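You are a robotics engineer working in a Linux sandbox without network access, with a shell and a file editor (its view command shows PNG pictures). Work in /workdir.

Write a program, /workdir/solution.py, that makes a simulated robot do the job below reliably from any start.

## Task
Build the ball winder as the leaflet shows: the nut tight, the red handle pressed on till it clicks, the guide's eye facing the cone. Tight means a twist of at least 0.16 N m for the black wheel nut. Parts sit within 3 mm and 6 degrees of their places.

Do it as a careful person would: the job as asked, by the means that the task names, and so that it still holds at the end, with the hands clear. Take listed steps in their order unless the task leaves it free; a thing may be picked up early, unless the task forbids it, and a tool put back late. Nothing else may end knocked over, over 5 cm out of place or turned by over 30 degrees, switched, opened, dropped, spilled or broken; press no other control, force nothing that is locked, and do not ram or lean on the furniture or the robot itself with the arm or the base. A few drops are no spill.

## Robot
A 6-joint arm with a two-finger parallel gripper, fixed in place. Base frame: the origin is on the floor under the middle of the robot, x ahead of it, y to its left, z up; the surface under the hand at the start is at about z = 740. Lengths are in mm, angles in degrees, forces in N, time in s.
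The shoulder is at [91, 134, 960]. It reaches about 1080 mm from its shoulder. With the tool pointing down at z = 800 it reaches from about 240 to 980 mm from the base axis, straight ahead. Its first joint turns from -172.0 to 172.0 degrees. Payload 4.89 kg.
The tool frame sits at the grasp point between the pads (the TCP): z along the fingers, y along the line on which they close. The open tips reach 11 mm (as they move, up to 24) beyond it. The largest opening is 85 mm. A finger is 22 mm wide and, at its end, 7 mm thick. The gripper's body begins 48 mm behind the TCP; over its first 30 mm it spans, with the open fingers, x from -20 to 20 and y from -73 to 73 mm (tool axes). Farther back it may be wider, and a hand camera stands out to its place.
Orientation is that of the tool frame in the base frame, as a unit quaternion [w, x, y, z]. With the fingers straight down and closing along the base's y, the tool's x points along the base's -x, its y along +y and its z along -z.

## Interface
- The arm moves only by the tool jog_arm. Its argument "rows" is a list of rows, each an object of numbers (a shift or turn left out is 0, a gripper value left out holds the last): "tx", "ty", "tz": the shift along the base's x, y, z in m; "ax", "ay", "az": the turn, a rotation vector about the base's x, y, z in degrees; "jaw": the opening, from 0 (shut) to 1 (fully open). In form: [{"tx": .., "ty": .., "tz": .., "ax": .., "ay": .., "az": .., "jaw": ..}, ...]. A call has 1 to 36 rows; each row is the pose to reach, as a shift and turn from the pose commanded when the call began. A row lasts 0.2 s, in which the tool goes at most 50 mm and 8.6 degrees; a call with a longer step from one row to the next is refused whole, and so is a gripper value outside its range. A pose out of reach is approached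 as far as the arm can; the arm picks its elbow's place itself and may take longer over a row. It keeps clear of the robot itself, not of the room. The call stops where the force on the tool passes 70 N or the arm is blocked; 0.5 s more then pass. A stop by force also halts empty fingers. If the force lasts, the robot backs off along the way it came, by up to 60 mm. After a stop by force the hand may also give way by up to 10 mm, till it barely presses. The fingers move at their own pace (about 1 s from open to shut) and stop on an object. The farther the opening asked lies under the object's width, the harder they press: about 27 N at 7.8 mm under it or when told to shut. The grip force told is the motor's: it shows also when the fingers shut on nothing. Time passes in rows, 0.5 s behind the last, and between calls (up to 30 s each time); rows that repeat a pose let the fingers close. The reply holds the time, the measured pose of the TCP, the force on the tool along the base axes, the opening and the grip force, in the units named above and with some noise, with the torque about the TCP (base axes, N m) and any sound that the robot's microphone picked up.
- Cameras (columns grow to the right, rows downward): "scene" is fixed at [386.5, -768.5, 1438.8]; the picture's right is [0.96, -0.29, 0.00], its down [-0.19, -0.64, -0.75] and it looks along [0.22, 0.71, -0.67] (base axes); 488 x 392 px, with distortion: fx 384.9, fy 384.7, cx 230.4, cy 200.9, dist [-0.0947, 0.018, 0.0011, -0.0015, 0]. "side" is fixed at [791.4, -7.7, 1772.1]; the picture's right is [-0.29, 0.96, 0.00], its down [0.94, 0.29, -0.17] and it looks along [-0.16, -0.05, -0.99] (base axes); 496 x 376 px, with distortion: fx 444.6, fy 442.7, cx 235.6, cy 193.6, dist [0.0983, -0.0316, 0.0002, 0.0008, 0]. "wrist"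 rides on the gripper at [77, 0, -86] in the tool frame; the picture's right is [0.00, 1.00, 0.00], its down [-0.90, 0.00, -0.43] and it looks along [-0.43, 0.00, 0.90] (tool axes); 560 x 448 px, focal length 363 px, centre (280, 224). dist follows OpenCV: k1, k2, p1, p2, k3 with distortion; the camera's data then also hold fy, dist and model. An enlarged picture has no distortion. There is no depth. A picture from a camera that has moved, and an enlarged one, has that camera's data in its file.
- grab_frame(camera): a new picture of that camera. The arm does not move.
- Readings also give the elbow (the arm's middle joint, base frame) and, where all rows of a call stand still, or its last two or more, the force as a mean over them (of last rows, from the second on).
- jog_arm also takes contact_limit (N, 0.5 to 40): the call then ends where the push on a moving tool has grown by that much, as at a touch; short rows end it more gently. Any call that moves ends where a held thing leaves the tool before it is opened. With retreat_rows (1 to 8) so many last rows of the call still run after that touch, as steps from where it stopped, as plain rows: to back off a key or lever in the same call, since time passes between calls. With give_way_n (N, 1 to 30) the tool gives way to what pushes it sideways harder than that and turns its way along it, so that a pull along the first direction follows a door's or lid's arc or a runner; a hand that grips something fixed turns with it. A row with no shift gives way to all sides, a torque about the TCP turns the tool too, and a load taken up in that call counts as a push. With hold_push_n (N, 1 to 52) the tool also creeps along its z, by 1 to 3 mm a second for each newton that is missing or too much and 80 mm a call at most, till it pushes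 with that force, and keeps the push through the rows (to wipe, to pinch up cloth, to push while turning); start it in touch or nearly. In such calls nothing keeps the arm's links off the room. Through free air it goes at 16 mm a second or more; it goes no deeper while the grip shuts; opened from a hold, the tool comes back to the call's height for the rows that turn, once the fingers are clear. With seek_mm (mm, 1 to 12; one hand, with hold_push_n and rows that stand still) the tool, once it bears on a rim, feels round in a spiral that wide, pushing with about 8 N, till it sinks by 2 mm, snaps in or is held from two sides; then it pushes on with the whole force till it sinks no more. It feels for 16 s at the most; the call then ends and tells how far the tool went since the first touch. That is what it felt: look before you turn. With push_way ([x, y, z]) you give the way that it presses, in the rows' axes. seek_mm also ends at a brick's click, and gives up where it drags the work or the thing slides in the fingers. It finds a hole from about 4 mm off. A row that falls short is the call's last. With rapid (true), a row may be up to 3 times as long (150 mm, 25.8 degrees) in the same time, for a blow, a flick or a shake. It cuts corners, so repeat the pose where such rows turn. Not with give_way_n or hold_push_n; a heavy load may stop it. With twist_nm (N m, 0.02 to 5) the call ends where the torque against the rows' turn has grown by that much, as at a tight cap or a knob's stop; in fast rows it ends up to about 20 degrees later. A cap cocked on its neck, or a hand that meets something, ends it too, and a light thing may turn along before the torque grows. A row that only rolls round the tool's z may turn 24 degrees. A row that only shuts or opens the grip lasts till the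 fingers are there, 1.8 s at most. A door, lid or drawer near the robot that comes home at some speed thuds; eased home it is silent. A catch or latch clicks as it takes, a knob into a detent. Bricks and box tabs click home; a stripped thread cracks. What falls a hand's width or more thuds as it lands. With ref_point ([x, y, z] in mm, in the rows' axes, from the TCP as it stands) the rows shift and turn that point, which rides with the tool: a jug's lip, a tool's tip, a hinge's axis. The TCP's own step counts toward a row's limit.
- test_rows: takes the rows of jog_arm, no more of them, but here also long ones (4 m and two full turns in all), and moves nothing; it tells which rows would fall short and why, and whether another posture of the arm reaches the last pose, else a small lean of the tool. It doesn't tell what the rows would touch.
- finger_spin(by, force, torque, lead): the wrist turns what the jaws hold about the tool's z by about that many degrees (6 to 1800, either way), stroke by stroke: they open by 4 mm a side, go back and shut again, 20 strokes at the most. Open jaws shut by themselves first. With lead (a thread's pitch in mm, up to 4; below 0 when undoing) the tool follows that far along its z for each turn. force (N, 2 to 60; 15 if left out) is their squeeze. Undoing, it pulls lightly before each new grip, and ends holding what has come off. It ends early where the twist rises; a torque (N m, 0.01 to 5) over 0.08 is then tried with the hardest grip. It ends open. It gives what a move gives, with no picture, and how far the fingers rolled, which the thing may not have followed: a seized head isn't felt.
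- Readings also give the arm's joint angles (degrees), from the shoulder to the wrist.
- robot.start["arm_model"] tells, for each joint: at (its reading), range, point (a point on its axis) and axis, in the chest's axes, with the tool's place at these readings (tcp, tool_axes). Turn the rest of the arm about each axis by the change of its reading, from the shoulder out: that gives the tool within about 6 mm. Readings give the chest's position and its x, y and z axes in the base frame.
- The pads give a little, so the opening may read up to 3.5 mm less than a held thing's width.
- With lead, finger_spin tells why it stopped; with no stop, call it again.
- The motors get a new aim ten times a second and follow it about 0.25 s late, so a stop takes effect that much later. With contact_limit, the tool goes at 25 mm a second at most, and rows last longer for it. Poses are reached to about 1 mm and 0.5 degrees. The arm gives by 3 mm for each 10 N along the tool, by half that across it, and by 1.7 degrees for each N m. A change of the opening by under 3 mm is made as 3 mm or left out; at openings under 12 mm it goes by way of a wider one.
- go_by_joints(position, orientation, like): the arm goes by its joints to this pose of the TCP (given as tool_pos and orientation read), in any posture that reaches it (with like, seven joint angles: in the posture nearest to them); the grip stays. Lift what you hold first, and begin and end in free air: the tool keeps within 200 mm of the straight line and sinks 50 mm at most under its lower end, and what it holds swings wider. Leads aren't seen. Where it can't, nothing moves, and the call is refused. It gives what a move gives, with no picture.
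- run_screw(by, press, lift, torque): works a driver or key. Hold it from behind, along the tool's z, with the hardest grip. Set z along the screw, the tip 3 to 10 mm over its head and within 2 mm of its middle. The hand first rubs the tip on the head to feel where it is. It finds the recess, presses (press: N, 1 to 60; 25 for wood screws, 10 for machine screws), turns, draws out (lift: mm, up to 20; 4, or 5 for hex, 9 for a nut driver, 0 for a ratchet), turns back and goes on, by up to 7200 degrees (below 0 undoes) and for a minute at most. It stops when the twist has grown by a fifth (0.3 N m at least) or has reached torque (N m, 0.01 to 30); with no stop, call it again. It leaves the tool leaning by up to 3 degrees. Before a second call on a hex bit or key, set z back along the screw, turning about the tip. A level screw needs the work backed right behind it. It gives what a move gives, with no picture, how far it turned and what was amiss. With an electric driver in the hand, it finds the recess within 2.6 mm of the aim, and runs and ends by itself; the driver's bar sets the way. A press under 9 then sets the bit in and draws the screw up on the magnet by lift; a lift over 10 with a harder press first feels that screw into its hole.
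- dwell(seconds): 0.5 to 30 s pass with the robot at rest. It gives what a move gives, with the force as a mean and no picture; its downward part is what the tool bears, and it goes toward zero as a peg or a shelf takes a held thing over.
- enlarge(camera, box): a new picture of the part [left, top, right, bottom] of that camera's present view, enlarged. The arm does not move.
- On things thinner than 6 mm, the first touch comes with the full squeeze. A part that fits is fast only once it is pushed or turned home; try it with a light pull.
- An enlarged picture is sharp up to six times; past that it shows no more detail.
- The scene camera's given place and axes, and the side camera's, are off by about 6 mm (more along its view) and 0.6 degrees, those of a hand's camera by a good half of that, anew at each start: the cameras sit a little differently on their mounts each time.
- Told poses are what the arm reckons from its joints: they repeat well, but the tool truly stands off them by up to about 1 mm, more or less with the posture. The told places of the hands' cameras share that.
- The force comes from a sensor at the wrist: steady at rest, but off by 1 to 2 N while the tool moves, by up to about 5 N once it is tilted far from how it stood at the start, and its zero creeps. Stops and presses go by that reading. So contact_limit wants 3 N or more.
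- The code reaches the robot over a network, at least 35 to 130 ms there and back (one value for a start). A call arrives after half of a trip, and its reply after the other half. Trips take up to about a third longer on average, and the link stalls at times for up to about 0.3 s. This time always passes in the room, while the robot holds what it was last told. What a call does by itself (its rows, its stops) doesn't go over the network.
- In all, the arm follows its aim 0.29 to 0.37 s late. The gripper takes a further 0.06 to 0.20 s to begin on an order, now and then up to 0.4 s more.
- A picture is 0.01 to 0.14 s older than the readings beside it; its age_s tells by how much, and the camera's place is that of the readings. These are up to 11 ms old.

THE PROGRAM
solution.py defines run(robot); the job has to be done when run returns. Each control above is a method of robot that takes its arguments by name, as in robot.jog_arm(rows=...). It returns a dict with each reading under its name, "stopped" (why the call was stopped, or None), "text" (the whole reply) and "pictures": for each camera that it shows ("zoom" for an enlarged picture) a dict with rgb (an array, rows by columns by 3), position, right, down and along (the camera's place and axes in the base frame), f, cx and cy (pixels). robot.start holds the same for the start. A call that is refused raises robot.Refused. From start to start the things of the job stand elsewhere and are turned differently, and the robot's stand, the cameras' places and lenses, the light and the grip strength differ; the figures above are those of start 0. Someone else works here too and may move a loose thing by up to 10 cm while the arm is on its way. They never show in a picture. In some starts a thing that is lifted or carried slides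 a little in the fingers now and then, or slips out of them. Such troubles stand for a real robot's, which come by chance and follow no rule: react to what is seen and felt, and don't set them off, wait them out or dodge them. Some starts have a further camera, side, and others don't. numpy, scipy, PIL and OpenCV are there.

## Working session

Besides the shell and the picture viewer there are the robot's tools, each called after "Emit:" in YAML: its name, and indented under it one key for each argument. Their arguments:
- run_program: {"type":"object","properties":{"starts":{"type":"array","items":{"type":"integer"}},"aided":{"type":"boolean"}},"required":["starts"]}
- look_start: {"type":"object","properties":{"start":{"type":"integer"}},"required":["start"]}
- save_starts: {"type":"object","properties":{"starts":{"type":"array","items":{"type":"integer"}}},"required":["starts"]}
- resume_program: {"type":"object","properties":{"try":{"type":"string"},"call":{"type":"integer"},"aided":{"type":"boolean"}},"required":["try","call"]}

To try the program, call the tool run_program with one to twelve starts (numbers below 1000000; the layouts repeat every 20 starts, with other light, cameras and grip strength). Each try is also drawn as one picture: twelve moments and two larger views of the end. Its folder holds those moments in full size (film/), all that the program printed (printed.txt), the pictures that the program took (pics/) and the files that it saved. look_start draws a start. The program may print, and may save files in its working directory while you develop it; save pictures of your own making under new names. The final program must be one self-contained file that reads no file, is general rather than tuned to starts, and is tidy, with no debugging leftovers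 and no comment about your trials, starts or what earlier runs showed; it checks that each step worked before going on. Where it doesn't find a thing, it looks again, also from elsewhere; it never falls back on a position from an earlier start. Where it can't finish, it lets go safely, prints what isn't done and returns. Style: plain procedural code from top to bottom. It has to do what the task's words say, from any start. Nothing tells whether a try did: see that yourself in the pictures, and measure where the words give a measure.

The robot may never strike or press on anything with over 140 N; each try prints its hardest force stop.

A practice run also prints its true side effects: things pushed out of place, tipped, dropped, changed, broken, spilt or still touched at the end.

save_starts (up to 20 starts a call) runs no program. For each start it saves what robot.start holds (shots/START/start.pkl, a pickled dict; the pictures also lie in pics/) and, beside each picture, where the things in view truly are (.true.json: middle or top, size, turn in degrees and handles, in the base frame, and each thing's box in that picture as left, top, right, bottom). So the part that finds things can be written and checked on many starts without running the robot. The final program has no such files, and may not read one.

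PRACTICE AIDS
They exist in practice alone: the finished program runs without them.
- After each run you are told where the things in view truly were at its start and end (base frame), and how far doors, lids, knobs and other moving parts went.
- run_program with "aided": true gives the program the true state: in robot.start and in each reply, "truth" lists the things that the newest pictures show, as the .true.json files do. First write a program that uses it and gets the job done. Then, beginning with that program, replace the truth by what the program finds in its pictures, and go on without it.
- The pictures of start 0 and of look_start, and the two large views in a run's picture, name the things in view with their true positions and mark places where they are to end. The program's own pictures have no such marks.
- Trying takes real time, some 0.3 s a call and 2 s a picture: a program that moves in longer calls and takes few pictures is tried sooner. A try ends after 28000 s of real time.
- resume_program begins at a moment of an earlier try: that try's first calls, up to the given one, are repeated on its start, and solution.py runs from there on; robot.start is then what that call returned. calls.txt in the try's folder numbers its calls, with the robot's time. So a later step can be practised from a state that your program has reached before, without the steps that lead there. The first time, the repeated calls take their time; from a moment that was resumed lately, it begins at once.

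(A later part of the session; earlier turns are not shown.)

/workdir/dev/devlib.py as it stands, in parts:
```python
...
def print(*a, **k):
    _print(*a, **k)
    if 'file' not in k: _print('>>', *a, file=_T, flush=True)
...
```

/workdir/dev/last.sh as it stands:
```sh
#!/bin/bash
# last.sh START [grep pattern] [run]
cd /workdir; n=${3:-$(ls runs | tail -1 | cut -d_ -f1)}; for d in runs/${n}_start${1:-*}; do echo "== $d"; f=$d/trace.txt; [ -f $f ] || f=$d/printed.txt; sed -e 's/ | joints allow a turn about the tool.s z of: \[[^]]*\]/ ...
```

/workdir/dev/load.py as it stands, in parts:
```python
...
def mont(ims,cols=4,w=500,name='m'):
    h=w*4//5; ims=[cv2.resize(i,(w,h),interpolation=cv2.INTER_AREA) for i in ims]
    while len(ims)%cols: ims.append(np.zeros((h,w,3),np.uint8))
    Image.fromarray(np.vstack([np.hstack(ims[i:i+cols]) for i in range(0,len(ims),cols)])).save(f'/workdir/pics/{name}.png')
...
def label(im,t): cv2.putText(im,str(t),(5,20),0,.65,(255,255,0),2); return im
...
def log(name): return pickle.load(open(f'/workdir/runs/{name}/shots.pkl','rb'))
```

```bash
cd /workdir; for s in 6 7; do dev/last.sh $s 'FORCED|located|>>|examined|PLAN|drag|SLIP|look again' | sed -n '/FORCED spindle/,$p' | cut -c1-170 | head -24; done; dev/last.sh 7 'FORCED|located|>>|examined|PLAN|drag|SLIP|look again' | tail -22 | cut -c1-170
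```

```text
 FORCED spindle [-17.44 237.78 35.70 | yaw 51.9 tilt 0.3>-102] #104
>> Trying again: forced drop of spindle.
 examined spindle 0.64 0.53 [666.77 173.53 757.19 | yaw -9.1 tilt 90.0>81] #106
 examined spindle 0.44 0.23 [738.81 -48.12 775.19 | yaw 72.1 tilt 90.0>162] #107
 located spindle 4 [670.81 208.43 757.19] [664.99 191.33 779.92 | yaw 89.1 tilt 156.5>56] 0.27 #111
 located spindle 4 [709.61 -39.1 775.19] [712.28 -36.20 778.25 | yaw 86.8 tilt 139.8>-49] 0.2 #115
 examined spindle 0.59 0.52 [668.17 174.54 757.19 | yaw -8.1 tilt 90.0>82] #117
 examined spindle 0.48 0.27 [702.99 -34.24 775.19 | yaw 69.0 tilt 90.0>-21] #118
 examined spindle 0.44 0.27 [668.44 -34.75 775.19 | yaw 118.8 tilt 90.0>-151] #119
 located spindle 4 [671.68 209.96 757.19] [667.63 204.99 776.13 | yaw -166.2 tilt 166.6>-45] 0.26 #123
 located spindle 4 [709.48 -40.49 775.19] [712.58 -38.37 777.52 | yaw 83.2 tilt 149.5>-20] 0.19 #127
 located spindle 4 [655.34 -49.36 775.19] [669.34 -40.38 717.74 | yaw -70.5 tilt 15.3>-174] 0.12 #131
 examined spindle 0.71 0.56 [666.96 173.41 757.19 | yaw -9.5 tilt 90.0>80] #133
 examined spindle 0.41 0.22 [701.47 -42.94 775.19 | yaw 71.8 tilt 90.0>-18] #134
 located spindle 4 [670.81 207.46 757.19] [667.04 205.96 778.95 | yaw 76.7 tilt 159.7>-68] 0.26 #138
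 located spindle 4 [712.23 -40.97 775.19] [712.00 -35.74 779.27 | yaw 82.0 tilt 139.5>-50] 0.21 #142
 examined spindle 0.44 0.32 [737.68 -69.00 775.19 | yaw -129.1 tilt 90.0>141] #144
 located spindle 4 [714.25 -47.29 775.19] [712.34 -35.49 779.40 | yaw 86.4 tilt 138.8>-52] 0.2 #148
 examined spindle 0.6 0.57 [667.97 174.02 757.19 | yaw -9.2 tilt 90.0>81] #150
 located spindle 4 [671.57 210.79 757.19] [667.38 204.98 776.30 | yaw -165.7 tilt 166.7>-45] 0.26 #154
 examined spindle 0.39 0.26 [710.73 -47.54 775.19 | yaw 74.2 tilt 90.0>-16] #156
 examined spindle 0.32 0.61 [670.69 174.50 757.19 | yaw -5.8 tilt 90.0>84] #157
 located spindle 4 [717.2 -46.12 775.19] [712.31 -35.84 779.50 | yaw 89.9 tilt 140.3>-50] 0.22 #161
 located spindle 4 [686.79 209.52 757.19] [668.24 205.40 779.07 | yaw 90.7 tilt 161.7>-76] 0.25 #165
 FORCED spindle [-126.09 2.56 22.00 | yaw 11.0 tilt 0.2>172] #141
>> Trying again: forced drop of spindle.
 examined spindle 0.44 0.37 [627.28 -57.10 776.19 | yaw 108.7 tilt 90.0>19] #143
 located spindle 4 [701.89 -41.22 776.19] [710.55 -34.39 779.40 | yaw 75.6 tilt 141.3>-43] 0.17 #147
 examined spindle 0.35 0.34 [674.05 -45.23 776.19 | yaw -17.5 tilt 90.0>-166] #149
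 located spindle 4 [662.68 -19.15 776.19] [616.54 -45.00 766.62 | yaw -149.0 tilt 107.5>11] 0.14 #153
 examined spindle 0.35 0.37 [679.97 -44.19 776.19 | yaw 24.2 tilt 90.0>-167] #155
 located spindle 4 [666.49 -33.26 776.19] [640.59 -43.07 786.92 | yaw 165.0 tilt 166.8>76] 0.22 #159
 examined spindle 0.39 0.51 [586.56 -54.57 758.19 | yaw 14.7 tilt 90.0>14] #161
 examined spindle 0.31 0.2 [606.58 -62.41 776.19 | yaw -176.1 tilt 90.0>14] #162
 located spindle 4 [615.6 -41.03 758.19] [662.67 -35.77 752.94 | yaw -178.6 tilt 72.8>-167] 0.21 #166
 located spindle 4 [672.97 -42.21 776.19] [640.88 -45.90 785.45 | yaw 167.7 tilt 163.9>77] 0.16 #170
 examined spindle 0.4 0.51 [578.03 -43.29 776.19 | yaw 102.9 tilt 90.0>7] #172
 examined spindle 0.36 0.28 [700.07 -31.23 776.19 | yaw 66.5 tilt 90.0>-24] #173
 located spindle 4 [641.02 -54.79 776.19] [639.20 -28.77 767.27 | yaw 127.3 tilt 146.1>13] 0.15 #177
 located spindle 4 [724.66 -53.69 776.19] [717.65 -54.30 783.22 | yaw -73.7 tilt 149.3>58] 0.2 #181
 examined spindle 0.42 0.5 [578.69 -54.34 758.19 | yaw -83.9 tilt 90.0>6] #183
 located spindle 4 [612.35 -33.3 758.19] [660.20 -31.45 757.89 | yaw 122.9 tilt 77.2>-156] 0.14 #187
 examined spindle 0.45 0.3 [663.17 -171.95 776.19 | yaw -93.6 tilt 90.0>-90] #189
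 located spindle 4 [ 678.38 -197.28 776.19] [642.75 -183.26 759.17 | yaw -101.7 tilt 108.0>-9] 0.33 #193
 examined spindle 0.52 0.33 [648.25 -196.80 776.19 | yaw 89.2 tilt 90.0>-1] #195
 located spindle 4 [ 672.64 -198.03 776.19] [640.38 -184.68 756.77 | yaw -93.6 tilt 110.0>-6] 0.41 #199
 examined spindle 0.49 0.59 [689.92 -190.48 758.19 | yaw -89.5 tilt 90.0>-180] #202
 located spindle 4 [ 674.23 -204.95 776.19] [646.48 -183.20 758.71 | yaw -106.7 tilt 104.9>-7] 0.3 #206
 look again cone [ 0.49 -0.14 0. ] [768.08 272.50 740.09 | yaw -0.0 tilt 0.0>29] 0.97 #1109
 FORCED cone [5.91 72.84 97.11 | yaw 89.2 tilt 18.9>87] #1109
>> Trying again: forced drop of cone.
 examined cone 0.55 0.99 [842.45 196.88 774.23 | yaw -22.4 tilt 103.0>158] #1111
 PLAN cone 50 -270 -60 [793.95 216.83 772.72 | yaw -22.4 tilt 137.0>-22] #1111
 look again cone [ 4.39 12.36 -0. ] [846.85 209.24 774.23 | yaw -17.6 tilt 103.0>162] 0.8 #1112
 PLAN handle 37 -120 -45 [527.27 -280.36 767.55 | yaw 91.3 tilt 137.0>91] #1115
 look again handle [1.45 0. 0. ] [528.01 -249.09 751.11 | yaw -88.8 tilt 88.0>-89] 1.0 #1116
 FORCED handle [-127.67 -125.60 32.95 | yaw -161.1 tilt 73.7>-72] #1116
>> Trying again: forced drop of handle.
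 examined handle 0.86 0.98 [611.18 -159.42 751.11 | yaw -89.4 tilt 88.0>-89] #1118
 dragged [-55. 0. 0.] F: [-0.7, -0.6, 0.9] #1119
 examined handle 0.83 1.0 [595.20 -158.51 751.11 | yaw -92.2 tilt 88.0>-92] #1121
 dragged [-55. 0. 0.] F: [-0.4, -0.8, 1.4] #1122
 examined handle 0.83 1.0 [575.86 -158.19 751.11 | yaw -92.8 tilt 88.0>-93] #1124
 PLAN handle 37 -210 -60 [574.50 -186.46 768.72 | yaw 87.2 tilt 152.0>87] #1124
 look again handle [ 1.09 -0.09 0. ] [576.95 -158.27 751.11 | yaw -92.6 tilt 88.0>-93] 0.89 #1125
 PLAN guide 33 0 -30 [644.32 -251.63 814.87 | yaw 56.4 tilt 150.0>-124] #1128
 look again guide [ 0.79 -1.56 -0. ] [640.12 -260.68 740.09 | yaw 54.3 tilt 0.0>69] 0.98 #1129
 FORCED guide [-46.06 94.18 23.89 | yaw 87.4 tilt 0.8>-69] #1129
>> Trying again: forced drop of guide.
>> Not done: guide.
```

```bash
cd /workdir; python3 - <<'E'
exec(open('dev/load.py').read())
import os
keep={}
for r,ks in (('019_start0',(55,57,58)),('019_start2',(88,91,92)),('019_start6',(106,108,110)),('019_start1',(40,41,43)),('019_start3',(50,51,53)),('019_start7',(191,192,196))):
    L=log(r); print(r,len(L))
    # keep a slim copy of the useful parts
    keep[r]=[L[k] for k in ks]
ims=[]
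for r,ps in keep.items():
    for p in ps: ims.append(label(p['rgb'].copy(),r+' '+p['tag'][:12]))
mont(ims,6,330)
E
du -sh runs; df -h /workdir | tail -1
```

```text
019_start0 221
019_start2 205
019_start6 1822
019_start1 817
019_start3 873
019_start7 1130
7.1G	runs
/dev/vda        252G  8.6G   73G  11% /
```

View /workdir/pics/m.png

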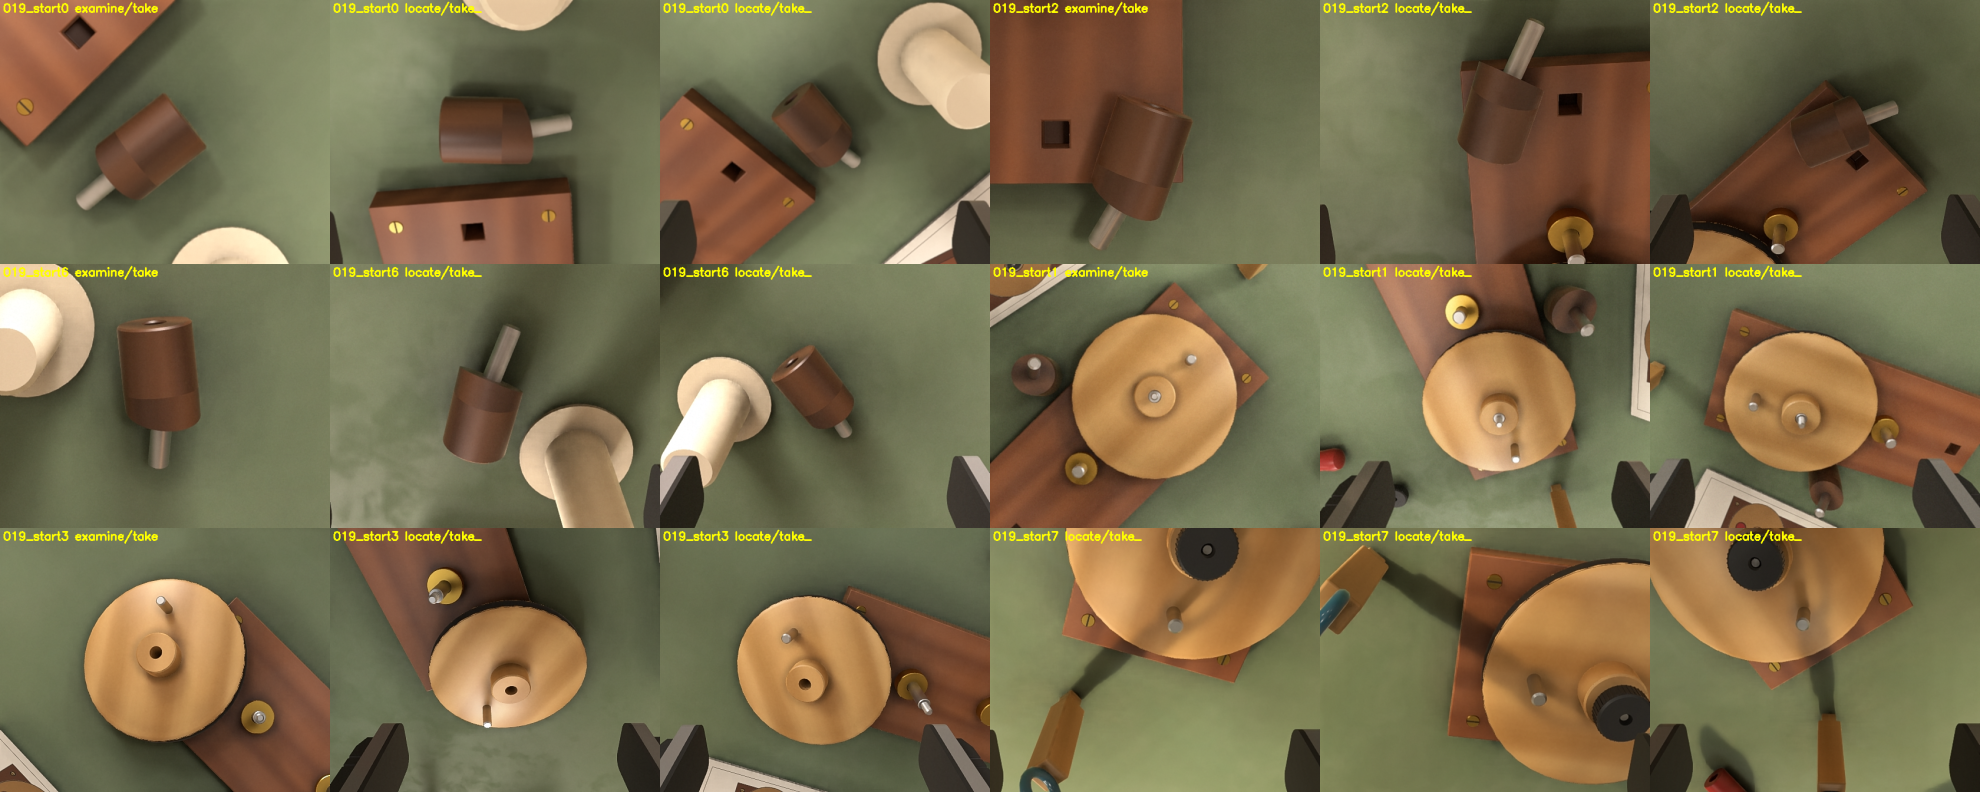

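```bash
cd /workdir; ls; wc -l src/*.py; cat src/a_geom.py src/b_kit.py
```

```text
dev
pics
runs
shots
solution.py
src
src_v13
src_v16
start0
   94 src/a_geom.py
  108 src/b_kit.py
  160 src/c_fit.py
  265 src/d_arm.py
  205 src/e_see.py
  262 src/f_find.py
  280 src/g_grip.py
  207 src/h_job.py
   13 src/y_world.py
   44 src/z_run.py
 1638 total
import functools

import cv2
import numpy as np
from scipy.spatial import ConvexHull
from scipy.spatial.transform import Rotation

# ---------------------------------------------------------------- frames

X, Y, Z = np.eye(3)


def shift(x=0.0, y=0.0, z=0.0):
    frame = np.eye(4)
    frame[:3, 3] = x, y, z
    return frame


def turn(vector):
    """Frame turned by a rotation vector in degrees."""
    frame = np.eye(4)
    frame[:3, :3] = cv2.Rodrigues(np.radians(np.asarray(vector, float)))[0]
    return frame


def nudge(six):
    return shift(*six[:3]) @ turn(six[3:6])


def inverse(frame):
    result = np.eye(4)
    result[:3, :3] = frame[:3, :3].T
    result[:3, 3] = -frame[:3, :3].T @ frame[:3, 3]
    return result


def carry(frame, points):
    return np.asarray(points, float) @ frame[:3, :3].T + frame[:3, 3]


def turn_between(a, b):
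    """Rotation vector (degrees, base axes) that takes frame a to frame b."""
    return Rotation.from_matrix(b[:3, :3] @ a[:3, :3].T).as_rotvec(degrees=True)


def bearing(vector):
    return float(np.degrees(np.arctan2(vector[1], vector[0])))


def wrap(angle):
    return (angle + 180.0) % 360.0 - 180.0


def angle_between(a, b):
    return float(np.degrees(np.arccos(np.clip(a @ b / np.linalg.norm(a) / np.linalg.norm(b), -1, 1))))


# ---------------------------------------------------------------- shapes


def ring(radius, z, x=0.0, y=0.0, corners=40):
    a = np.arange(corners) * 2 * np.pi / corners
    return np.stack([x + radius * np.cos(a), y + radius * np.sin(a), np.full(corners, float(z))], 1)


def lathe(profile, x=0.0, y=0.0, corners=40):
    return np.vstack([ring(radius, z, x, y, corners) for radius, z in profile])


def oblong(x0, x1, y0, y1, z):
    return np.array([[x0, y0, z], [x1, y0, z], [x1, y1, z], [x0, y1, z]], float)


def block(x0, x1, y0, y1, z0, z1):
    return np.vstack([oblong(x0, x1, y0, y1, z0), oblong(x0, x1, y0, y1, z1)])


def shape(solids, rims=()):
    """A thing as convex solids, plus closed lines that show on its faces."""
    pieces = list(solids) + list(rims)
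    ends = np.cumsum([0] + [len(p) for p in pieces])
    spans = [np.arange(a, b) for a, b in zip(ends, ends[1:])]
    points = np.vstack(pieces)
    middle = (points.min(0) + points.max(0)) / 2
    return {"points": points, "solids": spans[:len(solids)], "rims": spans[len(solids):],
            "faces": [np.unique(ConvexHull(s).equations.round(5), axis=0) for s in solids],
            "middle": middle, "radius": np.linalg.norm(points - middle, axis=1).max()}


def distances(thing, points):
    """Distance of each point (thing's frame) from the thing; negative inside."""
    return np.min([(points @ faces[:, :3].T + faces[:, 3]).max(1) for faces in thing["faces"]], axis=0)


# ---------------------------------------------------------------- the kit
# A part's frame sits in the middle of its underside, z up its axis.  The board's frame sits in the
# middle of its top face, y pointing from the wheel's pin to the guide's socket.

BOARD_HEIGHT = 18.0
WHEEL_PIN, SPINDLE_PIN, SOCKET = -55.2, 33.6, 117.05
SLANT = shift(z=42) @ turn(20 * Y)
CRANK = shift(42, 0, 14)
HANDLE_LENGTH = 50.8


def slanted_rim(radius):
    rim = ring(radius, 0)
    rim[:, 2] = SLANT[2, 3] - rim[:, 0] * SLANT[0, 2] / SLANT[2, 2]
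    return rim


def eye_ring():
    loops = [ring(11.5 + 2.9 * np.cos(a), 2.9 * np.sin(a), corners=28) for a in np.radians([-90, -45, 0, 45, 90])]
    return carry(shift(z=96.3) @ turn(90 * Y), np.vstack(loops))


BOARD = shape(
    [block(-60, 60, -140.2, 140.2, -BOARD_HEIGHT + 0.5, -1),
     lathe([(4.95, 0), (4.95, 33), (4, 33.9)], y=SPINDLE_PIN, corners=20),
     lathe([(4.95, 0), (4.95, 40.8), (4.5, 41.3)], y=WHEEL_PIN, corners=20),
     lathe([(3, 39), (3, 51.4), (2.4, 52)], y=WHEEL_PIN, corners=16)],
    [oblong(-60, 60, -140.2, 140.2, -1), oblong(-6.25, 6.25, SOCKET - 6.25, SOCKET + 6.25, -0.9)]
    + [ring(4.15, 0, 46.05 * a, 125.05 * b, 16) for a in (1, -1) for b in (1, -1)])
FITTINGS = shape([BOARD["points"][span] for span in BOARD["solids"][1:]], [BOARD["points"][BOARD["rims"][1]]])
CRANK_PIN = shape([lathe([(3.9, 13), (3.9, 34.9), (3.2, 35.6)], x=42, corners=16)], [ring(3.2, 35.6, x=42, corners=16)])

SHAPES = {
    "bush": shape([lathe([(13.5, 0), (14, 0.5), (14, 9.5), (13.5, 10)])], [ring(5.27, 10), ring(5.27, 0)]),
    "wheel": shape([lathe([(70, 1.6), (70, 11.6), (62, 13)], corners=64), lathe([(17, 0), (17, 28.7), (16, 29.7)]),
                    CRANK_PIN["points"][CRANK_PIN["solids"][0]]],
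                   [ring(70, 11.6, corners=64), ring(5.2, 29.7)]),
    "nut": shape([lathe([(14.1, 3.3), (14.1, 13), (13, 14)]), lathe([(7, 0), (7, 5)], corners=20)],
                 [ring(3.3, 14, corners=20), ring(13, 14)]),
    "spindle": shape([np.vstack([ring(17.2, 0), ring(18.1, 0.9), slanted_rim(17.7)]),
                      carry(SLANT, lathe([(5, 0), (5, 28.3), (3.5, 29.8)], corners=20))],
                     [slanted_rim(17.3), carry(SLANT, ring(5, 28.3, corners=20)), carry(SLANT, ring(3.5, 29.8, corners=20))]),
    "cone": shape([lathe([(34.35, 0), (34.35, 3)]), lathe([(19.1, 2), (15.6, 82), (13, 85.2)])],
                  [ring(34.35, 3), ring(13, 85.2)]),
    "handle": shape([lathe([(10.5, 0), (11, 0.5), (11, 30)]),
                     lathe([(9, 15), (11, 29.7), (12.5, 42), (10.9, 47.8), (6.5, HANDLE_LENGTH)])],
                    [ring(10.5, 0), ring(4.7, 0, corners=20)]),
    "guide": shape([block(-6, 6, -6, 6, 0, 15), block(-8.95, 8.95, -8.95, 8.95, 14.2, 82.9), eye_ring()]),
    "offcut": shape([block(-35, 35, -35, 35, 0, 22)], [oblong(-35, 35, -35, 35, 22)]),
}
LEAFLET = shape([np.vstack([oblong(0, 3, -210, 210, 0), oblong(132, 135, -210, 210, 265)])])
LEAFLET_ROOM = shape([np.vstack([oblong(-4, 195, -215, 215, 0), oblong(128, 145, -215, 215, 270)]),
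                      block(205, 600, -900, 900, 0, 1200)])
UNSEEN = shape([block(-1500, 1500, -1500, 1500, -300, 0)])


def lying(tilt, spin=0.0):
    return turn(tilt * Y) @ turn(spin * Z)


# rests: the ways a thing can lie, the usual one first.  zone: the stretch of its axis where the pads may bear,
# width: its width there.  entry: how far above its seat it is clear of its pin or socket.
PARTS = {
    "bush": {"colours": ["brass", "glare"], "rests": [lying(0), lying(90)], "round": True,
             "width": 28, "zone": (2, 10), "entry": 34},
    "wheel": {"colours": ["beech", "glare"], "rests": [lying(0)], "round": False,
              "width": 34, "zone": (15.5, 30), "entry": 43},
    "nut": {"colours": ["black"], "rests": [lying(0), lying(90), lying(180)], "round": True,
            "width": 28, "zone": (4, 14), "entry": 12},
    "spindle": {"colours": ["walnut"], "rests": [lying(0)] + [lying(90, a) for a in range(0, 360, 45)], "round": False,
                "width": 36, "zone": (15, 36), "entry": 24},
    "cone": {"colours": ["cream", "glare"], "rests": [lying(0), lying(103)], "round": True,
             "width": 35, "zone": (30, 60), "entry": 30},
    "handle": {"colours": ["red"], "rests": [lying(88), lying(0), lying(180)], "round": True,
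               "width": 22, "zone": (7, 30), "entry": 22},
    "guide": {"colours": ["beech", "blue"], "rests": [lying(0), lying(90), lying(87, 90)], "round": False,
              "width": 18, "zone": (48, 82), "entry": 14},
    "offcut": {"colours": ["pine", "cream", "glare"], "rests": [lying(0)], "round": False},
}

# Colours as seen against the bench: log(red / green), log(blue / green), log(green); a spread for each.
COLOURS = {
    "bench": [((0, 0, -0.15), (0.03, 0.045, 0.5))],
    "brass": [((0.33, -0.55, -0.2), (0.07, 0.2, 0.4)), ((0.17, -0.28, 0.4), (0.07, 0.12, 0.3)),
              ((0.2, -0.6, -0.6), (0.08, 0.25, 0.4))],
    "beech": [((0.34, -0.18, 0.1), (0.045, 0.07, 0.3)), ((0.25, -0.1, 0.5), (0.05, 0.07, 0.15))],
    "pine": [((0.22, 0.0, 0.25), (0.03, 0.05, 0.25))],
    "cream": [((0.14, 0.13, 0.45), (0.04, 0.07, 0.25))],
    "black": [((0.12, 0.22, -0.75), (0.04, 0.06, 0.35))],
    "walnut": [((0.4, -0.05, -0.9), (0.11, 0.15, 0.25))],
    "red": [((1.05, 0.1, -0.6), (0.18, 0.1, 0.4))],
    "blue": [((-0.2, 0.33, -0.15), (0.2, 0.09, 0.35))],
    "teak": [((0.57, -0.05, -0.25), (0.08, 0.09, 0.25))],
}

# The job in the leaflet's order: for each step the kind of part, what it goes on, and its place there.
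STEPS = {
    "spindle's bush": ("bush", "board", shift(0, SPINDLE_PIN, 0)),
    "wheel's bush": ("bush", "board", shift(0, WHEEL_PIN, 0)),
    "wheel": ("wheel", "board", shift(0, WHEEL_PIN, 10) @ turn(-90 * Z)),
    "nut": ("nut", "board", shift(0, WHEEL_PIN, 41.3)),
    "spindle": ("spindle", "board", shift(0, SPINDLE_PIN, 10) @ turn(90 * Z)),
    "cone": ("cone", "spindle", SLANT),
    "handle": ("handle", "wheel", CRANK),
    "guide": ("guide", "board", shift(0, SOCKET, -14) @ turn(90 * Z)),
}
```

```bash
cd /workdir; cat src/c_fit.py src/d_arm.py
```

```text
# ---------------------------------------------------------------- fitting shapes to pictures


def pixels(view, points):
    """Pixel places of points given in the camera's frame."""
    return points[..., :2] / np.maximum(points[..., 2:], 1.0) * view["f"] + view["middle"]


def sample(image, places):
    flat = places.reshape(-1, places.shape[-2], 2).astype(np.float32)
    values = cv2.remap(image, flat[..., 0], flat[..., 1], cv2.INTER_LINEAR, borderMode=cv2.BORDER_REPLICATE)
    return values.reshape(places.shape[:-1] + image.shape[2:])


def hidden(points, thing, pose, margin):
    """Which points (camera's frame) the thing covers, grown by the margin."""
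    back = inverse(pose)
    local, eye = carry(back, points), back[:3, 3]
    covered = np.zeros(len(points), bool)
    for faces in thing["faces"]:
        near = faces[:, :3] @ eye + faces[:, 3] - margin
        far = local @ faces[:, :3].T + faces[:, 3] - margin
        cut = near / np.where(np.abs(near - far) < 1e-9, 1e-9, near - far)
        enter = np.where(near > 0, np.where(far > 0, 2.0, cut), 0.0).max(1)
        leave = np.where((near <= 0) & (far > 0), cut, 1.0).min(1)
        covered |= enter < leave
    return covered


def outline(thing, pose, view, covers):
    """Points (thing's frame) on the edges that the camera should see, and their normals in the picture."""
    flat = pixels(view, carry(pose, thing["points"]))
    loops = [span[cv2.convexHull(flat[span].astype(np.float32), returnPoints=False).ravel()]
             for span in thing["solids"]] + thing["rims"]
    first, second = np.concatenate(loops), np.concatenate([np.roll(loop, -1) for loop in loops])
    step = flat[second] - flat[first]
    length = np.linalg.norm(step, axis=1) + 1e-9
    ends = np.cumsum(length)
    along = np.arange(0.0, ends[-1], max(np.clip(ends[-1] / 500, 1.0, 5.0), ends[-1] / 4000))
    index = np.searchsorted(ends, along)
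    share = (1 - (ends[index] - along) / length[index])[:, None]
    points = thing["points"][first[index]] * (1 - share) + thing["points"][second[index]] * share
    normal = (step / length[:, None])[index][:, ::-1] * [1, -1]
    ahead = carry(pose, points)
    place = pixels(view, ahead)
    seen = (place > 3).all(1) & (place < view["size"] - 4).all(1) & (ahead[:, 2] > 30)
    seen[seen] = ~hidden(ahead[seen], thing, pose, -0.25)
    for other, other_pose, margin in covers:
        seen[seen] = ~hidden(ahead[seen], other, other_pose, margin)
    return points[seen], normal[seen]


def contrast(view, places, normal, blur):
    """Colour step across the normals; places is (..., points, 2)."""
    if blur not in view["slopes"]:
        smooth = cv2.GaussianBlur(view["lab"], (0, 0), blur)
        view["slopes"][blur] = [cv2.Sobel(smooth, cv2.CV_32F, k, 1 - k, scale=blur / 3.2) for k in (1, 0)]
    across, down = view["slopes"][blur]
    return np.linalg.norm(sample(across, places) * normal[:, :1] + sample(down, places) * normal[:, 1:], axis=-1)


def nearest_edges(view, place, normal, reach):
    """Offset along each normal to the best edge within reach (pixels), and a weight for it."""
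    offsets = np.arange(-np.ceil(reach) - 1, np.ceil(reach) + 1.1, 0.5)
    power = contrast(view, place + offsets[:, None, None] * normal, normal, 1.0)
    inner = power[1:-1]
    peaks = (inner >= power[:-2]) & (inner > power[2:])
    merit = np.sqrt(inner) * peaks * np.exp(-0.5 * (offsets[1:-1, None] / reach) ** 2)
    best, column = merit.argmax(0) + 1, np.arange(len(place))
    before, top, after = (power[np.clip(best + k, 0, len(offsets) - 1), column] for k in (-2, 0, 2))
    offset = offsets[best] + np.clip(0.5 * (before - after) / np.minimum(before - 2 * top + after, -1e-6), -1, 1)
    return offset, np.clip((top - 1.8) / 5.0, 0, 1) * (merit.max(0) > 0)


def linearise(thing, view, placing, x, covers):
    """The outline's pixels and normals, their change with each unknown, and the size of a pixel in mm."""
    pose = placing(x, view)
    points, normal = outline(thing, pose, view, covers(view))
    if len(points) < 12:
        return None
    ahead = carry(pose, points)
    place = pixels(view, ahead)
    change = [pixels(view, carry(placing(x + 0.01 * unit, view), points)) - place for unit in np.eye(len(x))]
    return place, normal, np.array(change) / 0.01, ahead[:, 2].mean() / view["f"]


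def rough_fit(thing, view, placing, spread, covers):
    """Random search for the unknowns that lay the outline on the strongest edges."""
    draws = np.random.default_rng(0).uniform(-1, 1, (900, len(spread)))
    draws[0] = 0
    x = np.zeros(len(spread))
    for width, blur_mm in ((2.0, 1.2), (0.8, 0.7), (0.3, 0.4)):
        line = linearise(thing, view, placing, x, covers)
        if line is None:
            break
        place, normal, change, scale = line
        thin = slice(None, None, 1 + len(place) // 160)
        steps = draws * spread * width
        moved = place[thin] + np.einsum("hk,knc->hnc", steps, change[:, thin])
        power = contrast(view, moved, normal[thin], float(np.clip(round(blur_mm / scale), 1, 8)))
        stray = (((x + steps) / np.maximum(spread, 1e-6)) ** 2).sum(1)
        x = x + steps[((power / (power + 12.0)).mean(1) - 0.002 * stray).argmax()]
    return x


def fine_fit(thing, views, placing, spread, covers, x=None, reaches=(1.5, 1.0, 0.7, 0.5, 0.5)):
    """Robust least squares on the edges; gives the unknowns and the share of the outline that lies on edges."""
    spread = np.maximum(spread, 1e-4)
    x = np.zeros(len(spread)) if x is None else x
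    quality = 0.0
    for reach in reaches:
        slopes, gaps, weights, slack = [], [], [], []
        for view in views:
            line = linearise(thing, view, placing, x, covers)
            if line is None:
                continue
            place, normal, change, scale = line
            offset, weight = nearest_edges(view, place, normal, max(reach / scale, 1.5))
            slopes.append((change * normal).sum(2).T * scale)
            gaps.append(offset * scale)
            weights.append(weight)
            slack.append(np.full(len(place), max(0.4, scale)))
        if not gaps:
            return x, 0.0
        slopes, gaps, weights, slack = map(np.concatenate, (slopes, gaps, weights, slack))
        noise = np.maximum(reach, slack) / 2.5
        step = np.zeros(len(x))
        for _ in range(6):
            trust = weights / (noise ** 2 + (gaps - slopes @ step) ** 2) * 40 * len(views) / len(gaps)
            step = np.linalg.solve((slopes.T * trust) @ slopes + np.diag(spread ** -2.0),
                                   (slopes.T * trust) @ gaps - x / spread ** 2)
        x = x + step
        quality = float(np.mean((weights > 0.15) & (np.abs(gaps - slopes @ step) < slack)))
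    return x, quality


def covers_in(view, others):
    """All that may hide a thing: the fingers, and others given as (shape, pose in the base frame)."""
    return view["covers"] + [(other, inverse(view["eye"]) @ pose, 0.6) for other, pose in others]


def refine(thing, view, pose, spread, axes=None, others=(), rough=True):
    """Better pose (base frame) of a thing in one picture, and how well it fits.

    spread: how far it may shift (mm) and turn (degrees) in the given frame, by default the base's axes at
    its middle.  others: (shape, pose) of things that may stand in front of it.
    """
    axes = shift(*carry(pose, thing["middle"])) if axes is None else axes
    before, after = inverse(view["eye"]) @ axes, inverse(axes) @ pose
    covered, spread = covers_in(view, others), np.asarray(spread, float)

    def placing(x, _):
        return before @ nudge(x) @ after

    starts = [np.zeros(6)] + ([rough_fit(thing, view, placing, spread, lambda _: covered)] if rough else [])
    x, quality = max((fine_fit(thing, [view], placing, spread, lambda _: covered, start) for start in starts),
                     key=lambda result: result[1])
    return axes @ nudge(x) @ after, quality


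# ---------------------------------------------------------------- the arm and its hand

DOWN = np.diag([-1.0, 1.0, -1.0, 1.0])
CAMERA = shift(77, 0, -86.9) @ turn(-25.5 * Y) @ turn(90 * Z)
SHOULDER = np.array([60.0, 0.0, 960.0])
UPPER_ARM, FOREARM = 425.0, 392.0
ROLL_LIMIT = 168.0
OPEN = 85.0


class Trouble(Exception):
    """A step went wrong and has to be begun again."""


def tip_reach(width):
    """How far the finger tips stand past the TCP."""
    return float(np.interp(width, [0, 18, 28, 36, 45, 60, 85], [23.8, 24.0, 23.5, 22.8, 21.6, 18.9, 11.2]))


def beads(start, end, radius):
    count = 2 + int(np.linalg.norm(np.subtract(end, start)) / radius / 1.1)
    return np.column_stack([np.linspace(start, end, count), np.full(count, radius)])


@functools.lru_cache(maxsize=64)
def hand_beads(width):
    """The hand as spheres (x, y, z, radius) in the tool's frame."""
    half, tip = width / 2, tip_reach(width)
    finger = [beads((-9, half + y, tip - 2), (9, half + y, tip - 2), 2.0) for y in (2, 5)]
    for side in (1, -1):
        finger += [beads((7.5 * side, half + 3.5, tip - 5), (7.5 * side, half + 3.5, tip - 38), 3.6),
                   beads((4.5 * side, half + 7, tip - 12), (4.5 * side, half + 7, tip - 38), 7.0),
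                   beads((6 * side, half + 9, tip - 47), (6 * side, half + 20, tip - 53), 12.5),
                   beads((6 * side, half + 20, tip - 53), (6 * side, 52, -72 - 0.3 * width), 13.5)]
    finger = np.vstack(finger)
    body = [beads((0, -22, -68), (0, 22, -68), 21), beads((0, 0, -108), (0, 0, -180), 41),
            beads((35, 0, -130), (85, 0, -105), 10), beads((86, 0, -103), (86, 0, -105), 25),
            beads((-42, 0, -98), (-42, 0, -122), 24)]
    return np.vstack([finger, finger * [1, -1, 1, 1]] + body)


def finger_shape(width):
    """What the fingers hide from the hand's camera."""
    half, tip = width / 2, tip_reach(width)
    pad = np.vstack([oblong(-11, 11, half, half + 7, tip), oblong(-11, 11, half, half + 13.5, tip - 7),
                     oblong(-11, 11, half, half + 13.5, tip - 38)])
    links = np.vstack([oblong(-15, 15, half - 1, half + 15, tip - 36), oblong(-20, 20, half - 2, half + 34, tip - 48),
                       oblong(-20, 20, 5, 70, -75)])
    return shape([piece * [1, side, 1] for piece in (pad, links) for side in (1, -1)])


def wrist_axes(position, axis):
    """The wrist's centre, the direction of the arm's level joints, and the wrist's link, for a TCP and tool axis."""
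    wrist = position - 242 * axis
    span = max(np.hypot(*(wrist - SHOULDER)[:2]), 135.0)
    swing = np.radians(bearing(wrist - SHOULDER)) - np.arcsin(134 / span)
    side = np.array([-np.sin(swing), np.cos(swing), 0.0])
    link = np.cross(axis, side)
    return wrist, side, link / max(np.linalg.norm(link), 1e-6)


def wrist_roll(tool):
    """The last joint's angle at this pose."""
    link = wrist_axes(tool[:3, 3], tool[:3, 2])[2]
    return float(np.degrees(np.arctan2(link @ tool[:3, 1], -link @ tool[:3, 0])))


def rolled_tool(position, axis, roll):
    link = wrist_axes(position, axis)[2]
    tool = shift(*position)
    tool[:3, :3] = np.column_stack([-link, np.cross(link, axis), axis])
    return tool @ turn(roll * Z)


def arm_beads(tool):
    """The wrist and forearm as spheres in the base frame; None where the pose is out of easy reach."""
    axis = tool[:3, 2]
    wrist, side, link = wrist_axes(tool[:3, 3], axis)
    end = wrist - 100 * link - 127 * side
    line = end - SHOULDER - 7 * side
    stretch = np.linalg.norm(line)
    if not 230 < stretch < 808 or abs(axis @ side) > 0.88 or abs(wrist_roll(tool)) > ROLL_LIMIT:
        return None
    part = (stretch ** 2 + UPPER_ARM ** 2 - FOREARM ** 2) / (2 * stretch)
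    elbow = end - line + (part * line + np.sqrt(UPPER_ARM ** 2 - part ** 2) * np.cross(line, side)) / stretch
    return np.vstack([beads(wrist + 50 * axis, wrist - 20 * axis, 46), beads(wrist, wrist - 120 * link, 46),
                      beads(wrist - 100 * link, end - 20 * side, 50), beads(end, elbow, 46)])


def room_left(spheres, things):
    """Least gap between spheres (base frame) and things given as (shape, pose)."""
    least = 200.0
    for thing, pose in things:
        local = carry(inverse(pose), spheres[:, :3])
        near = np.linalg.norm(local - thing["middle"], axis=1) - thing["radius"] - spheres[:, 3] < least
        if near.any():
            least = min(least, (distances(thing, local[near]) - spheres[near, 3]).min())
    return least


def placed(frame, spheres):
    return np.column_stack([carry(frame, spheres[:, :3]), spheres[:, 3]])


def clearance(world, tool, width, things, load=None):
    """Least gap of hand, arm and load to the things, and to the bench; both negative if out of reach."""
    arm = arm_beads(tool)
    if arm is None:
        return -100.0, -100.0
    hand = hand_beads(round(width))
    spheres = np.vstack([arm, placed(tool, hand if load is None else np.vstack([hand, load]))])
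    return room_left(spheres, things), (spheres[:, 2] - spheres[:, 3]).min() - world["bench"]


def filling(thing):
    """Spheres that fill a thing."""
    low, high = thing["points"].min(0), thing["points"].max(0)
    grid = np.stack(np.meshgrid(*[np.linspace(a + 4, b - 4, 2 + int((b - a) / 11)) for a, b in zip(low, high)]), -1)
    grid = grid.reshape(-1, 3)
    grid = grid[distances(thing, grid) < 1]
    return np.column_stack([grid, np.full(len(grid), 5.0)])


def obstacles(world, but=None):
    things = [(SHAPES[thing["kind"]], thing["pose"]) for thing in world["loose"] if thing is not but]
    things += [(SHAPES[thing["kind"]], thing["pose"]) for thing in world["built"].values() if thing is not but]
    if world["leaflet"] is None:
        return [(UNSEEN, shift(z=world["bench"] + 280))]
    return things + [(BOARD, world["board"]), (LEAFLET_ROOM, world["leaflet"])]


# ---------------------------------------------------------------- moving


def note(world, reply, aim=None):
    """Take the readings of a reply; aim is the pose that was commanded, if the call ran to its end."""
    w, x, y, z = reply["orientation"]
    tool = shift(*reply["tool_pos"] + world["offset"])
    tool[:3, :3] = Rotation.from_quat([x, y, z, w]).as_matrix()
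    if aim is None or reply["stopped"] or np.linalg.norm((tool - aim)[:3, 3]) > 1.5:
        aim = tool
    else:
        position = 0.8 * aim[:3, 3] + 0.2 * tool[:3, 3]
        aim = turn(0.5 * turn_between(aim, tool)) @ aim
        aim[:3, 3] = position
    world.update(tool=tool, aim=aim, width=reply["width"], reply=reply)
    world["heard"] += str(reply.get("heard", ""))
    held = world["held"]
    if held and (world["width"] < PARTS[held["kind"]]["width"] - 6 or "left the tool" in str(reply["stopped"])):
        world.update(held=None, lost=np.append(tool[:2, 3], world["bench"]))
        trace("SLIP", held["kind"], tool @ held["grip"], said(reply))
        raise Trouble(f"the {held['kind']} has slipped out of the fingers")
    return reply


def row(origin, pose):
    values = [*(pose - origin)[:3, 3] / 1000, *turn_between(origin, pose)]
    return dict(zip(("tx", "ty", "tz", "ax", "ay", "az"), map(float, values)))


def follow(world, poses, **options):
    """Run through poses, one for each row, in as many calls as that takes."""
    while True:
        rows = []
        for pose in poses[:36]:
            if rows and np.linalg.norm(turn_between(world["aim"], pose)) > 160:
                break
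            rows.append(row(world["aim"], pose))
        reply = note(world, world["robot"].jog_arm(rows=rows, **options), poses[len(rows) - 1])
        poses = poses[len(rows):]
        if "out of reach" in reply["text"]:
            raise Trouble("a pose was out of the arm's reach")
        if reply["stopped"] or not poses:
            return reply


def straight(start, goal, pace=30.0, eased=True):
    """Poses on the straight way between two poses, at most pace mm apart."""
    way, spin = (goal - start)[:3, 3], turn_between(start, goal)
    count = max(np.linalg.norm(way) / pace, np.linalg.norm(spin) / 7.0, 0.01)
    poses = []
    for share in shares(count, eased):
        pose = turn(share * spin) @ start
        pose[:3, 3] = start[:3, 3] + share * way
        poses.append(pose)
    return poses


def shares(count, eased=True):
    """Fractions of a way of count full steps, with a soft start and end."""
    steps = np.ones(int(np.ceil(count)))
    if eased:
        steps = np.concatenate([[0.4], steps, [0.55, 0.2]])
    return np.cumsum(steps) / steps.sum()


def swing(start, goal, pace, bow=0.0):
    """Poses between two poses, on a way bowed toward the robot, with the last joint staying inside its range."""
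    way, roll = (goal - start)[:3, 3], wrist_roll(start)
    rolling = wrist_roll(goal) - roll
    aside = np.cross(Z, way) * 4 * bow * np.sign(np.cross(Z, way) @ (SHOULDER - start[:3, 3]))
    tipping = np.cross(start[:3, 2], goal[:3, 2])
    tipping *= angle_between(start[:3, 2], goal[:3, 2]) / max(np.linalg.norm(tipping), 1e-9)
    count = max(np.linalg.norm(way + aside) / pace, abs(rolling) / 7.5, 0.01)
    while True:
        poses = [rolled_tool(start[:3, 3] + share * (way + (1 - share) * aside),
                             carry(turn(share * tipping), start[:3, 2]), roll + share * rolling)
                 for share in shares(count)]
        if max(np.linalg.norm(turn_between(a, b)) for a, b in zip([start] + poses, poses)) < 7.9:
            return poses
        count = count * 1.15 + 0.5


def slide(world, goal, pace=25.0):
    """Straight move through free air."""
    if follow(world, straight(world["aim"], goal, pace))["stopped"]:
        raise Trouble("the move was stopped: " + world["reply"]["stopped"])


def feel(world, goal, limit, pace=3.0, **options):
    """Straight move that ends at a touch; tells whether it touched."""
    poses = straight(world["aim"], goal, pace, eased=False)
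    return bool(follow(world, poses, contact_limit=limit, **options)["stopped"])


def lifted(pose, height):
    """The pose raised to this height, or as far toward it as the arm reaches."""
    raised = (shift(z=rise) @ pose for rise in np.arange(height - pose[2, 3], 0, -10.0))
    return next((higher for higher in raised if arm_beads(higher) is not None), pose)


def from_shoulder(pose):
    return np.hypot(*(pose[:3, 3] - SHOULDER)[:2])


def travel(world, goal):
    """Go up, across and down to the goal, at the least height that is clear; a load goes round rather than over."""
    start, held = world["aim"], world["held"]
    things = obstacles(world)
    load = None if held is None else placed(held["grip"], filling(SHAPES[held["kind"]]))
    ends = [min(clearance(world, pose, world["width"], things, load)) for pose in (start, goal)]
    wanted = min(18.0, max(ends[0], 6.0) - 1, ends[1] - 1)
    nearest = min(430.0, from_shoulder(start), from_shoulder(goal)) - 15
    lowest = min(start[2, 3], goal[2, 3])
    if held is None and np.linalg.norm((goal - start)[:2, 3]) > 30:
        lowest = max(lowest, world["bench"] + 150)
    for height in np.arange(lowest, world["bench"] + 520, 20.0):
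        first, last = lifted(start, height), lifted(goal, height)
        for bow in (0, -0.15, -0.3) if held is None else (0, 0.2, 0.4, -0.2):
            across = swing(first, last, 45.0 if held is None else 35.0, bow)
            if all(from_shoulder(pose) > nearest and min(clearance(world, pose, world["width"], things, load)) >= wanted
                   for pose in across):
                rise = straight(start, first) if first[2, 3] > start[2, 3] + 0.1 else []
                descent = straight(last, goal) if last[2, 3] > goal[2, 3] + 0.1 else []
                if follow(world, rise + across + descent)["stopped"]:
                    raise Trouble("the move was stopped: " + world["reply"]["stopped"])
                return
    raise Trouble("there is no clear way for the hand")


def set_jaw(world, width):
    aim = world["aim"]
    note(world, world["robot"].jog_arm(rows=[{"jaw": float(np.clip(width / OPEN, 0, 1))}]), aim)
```

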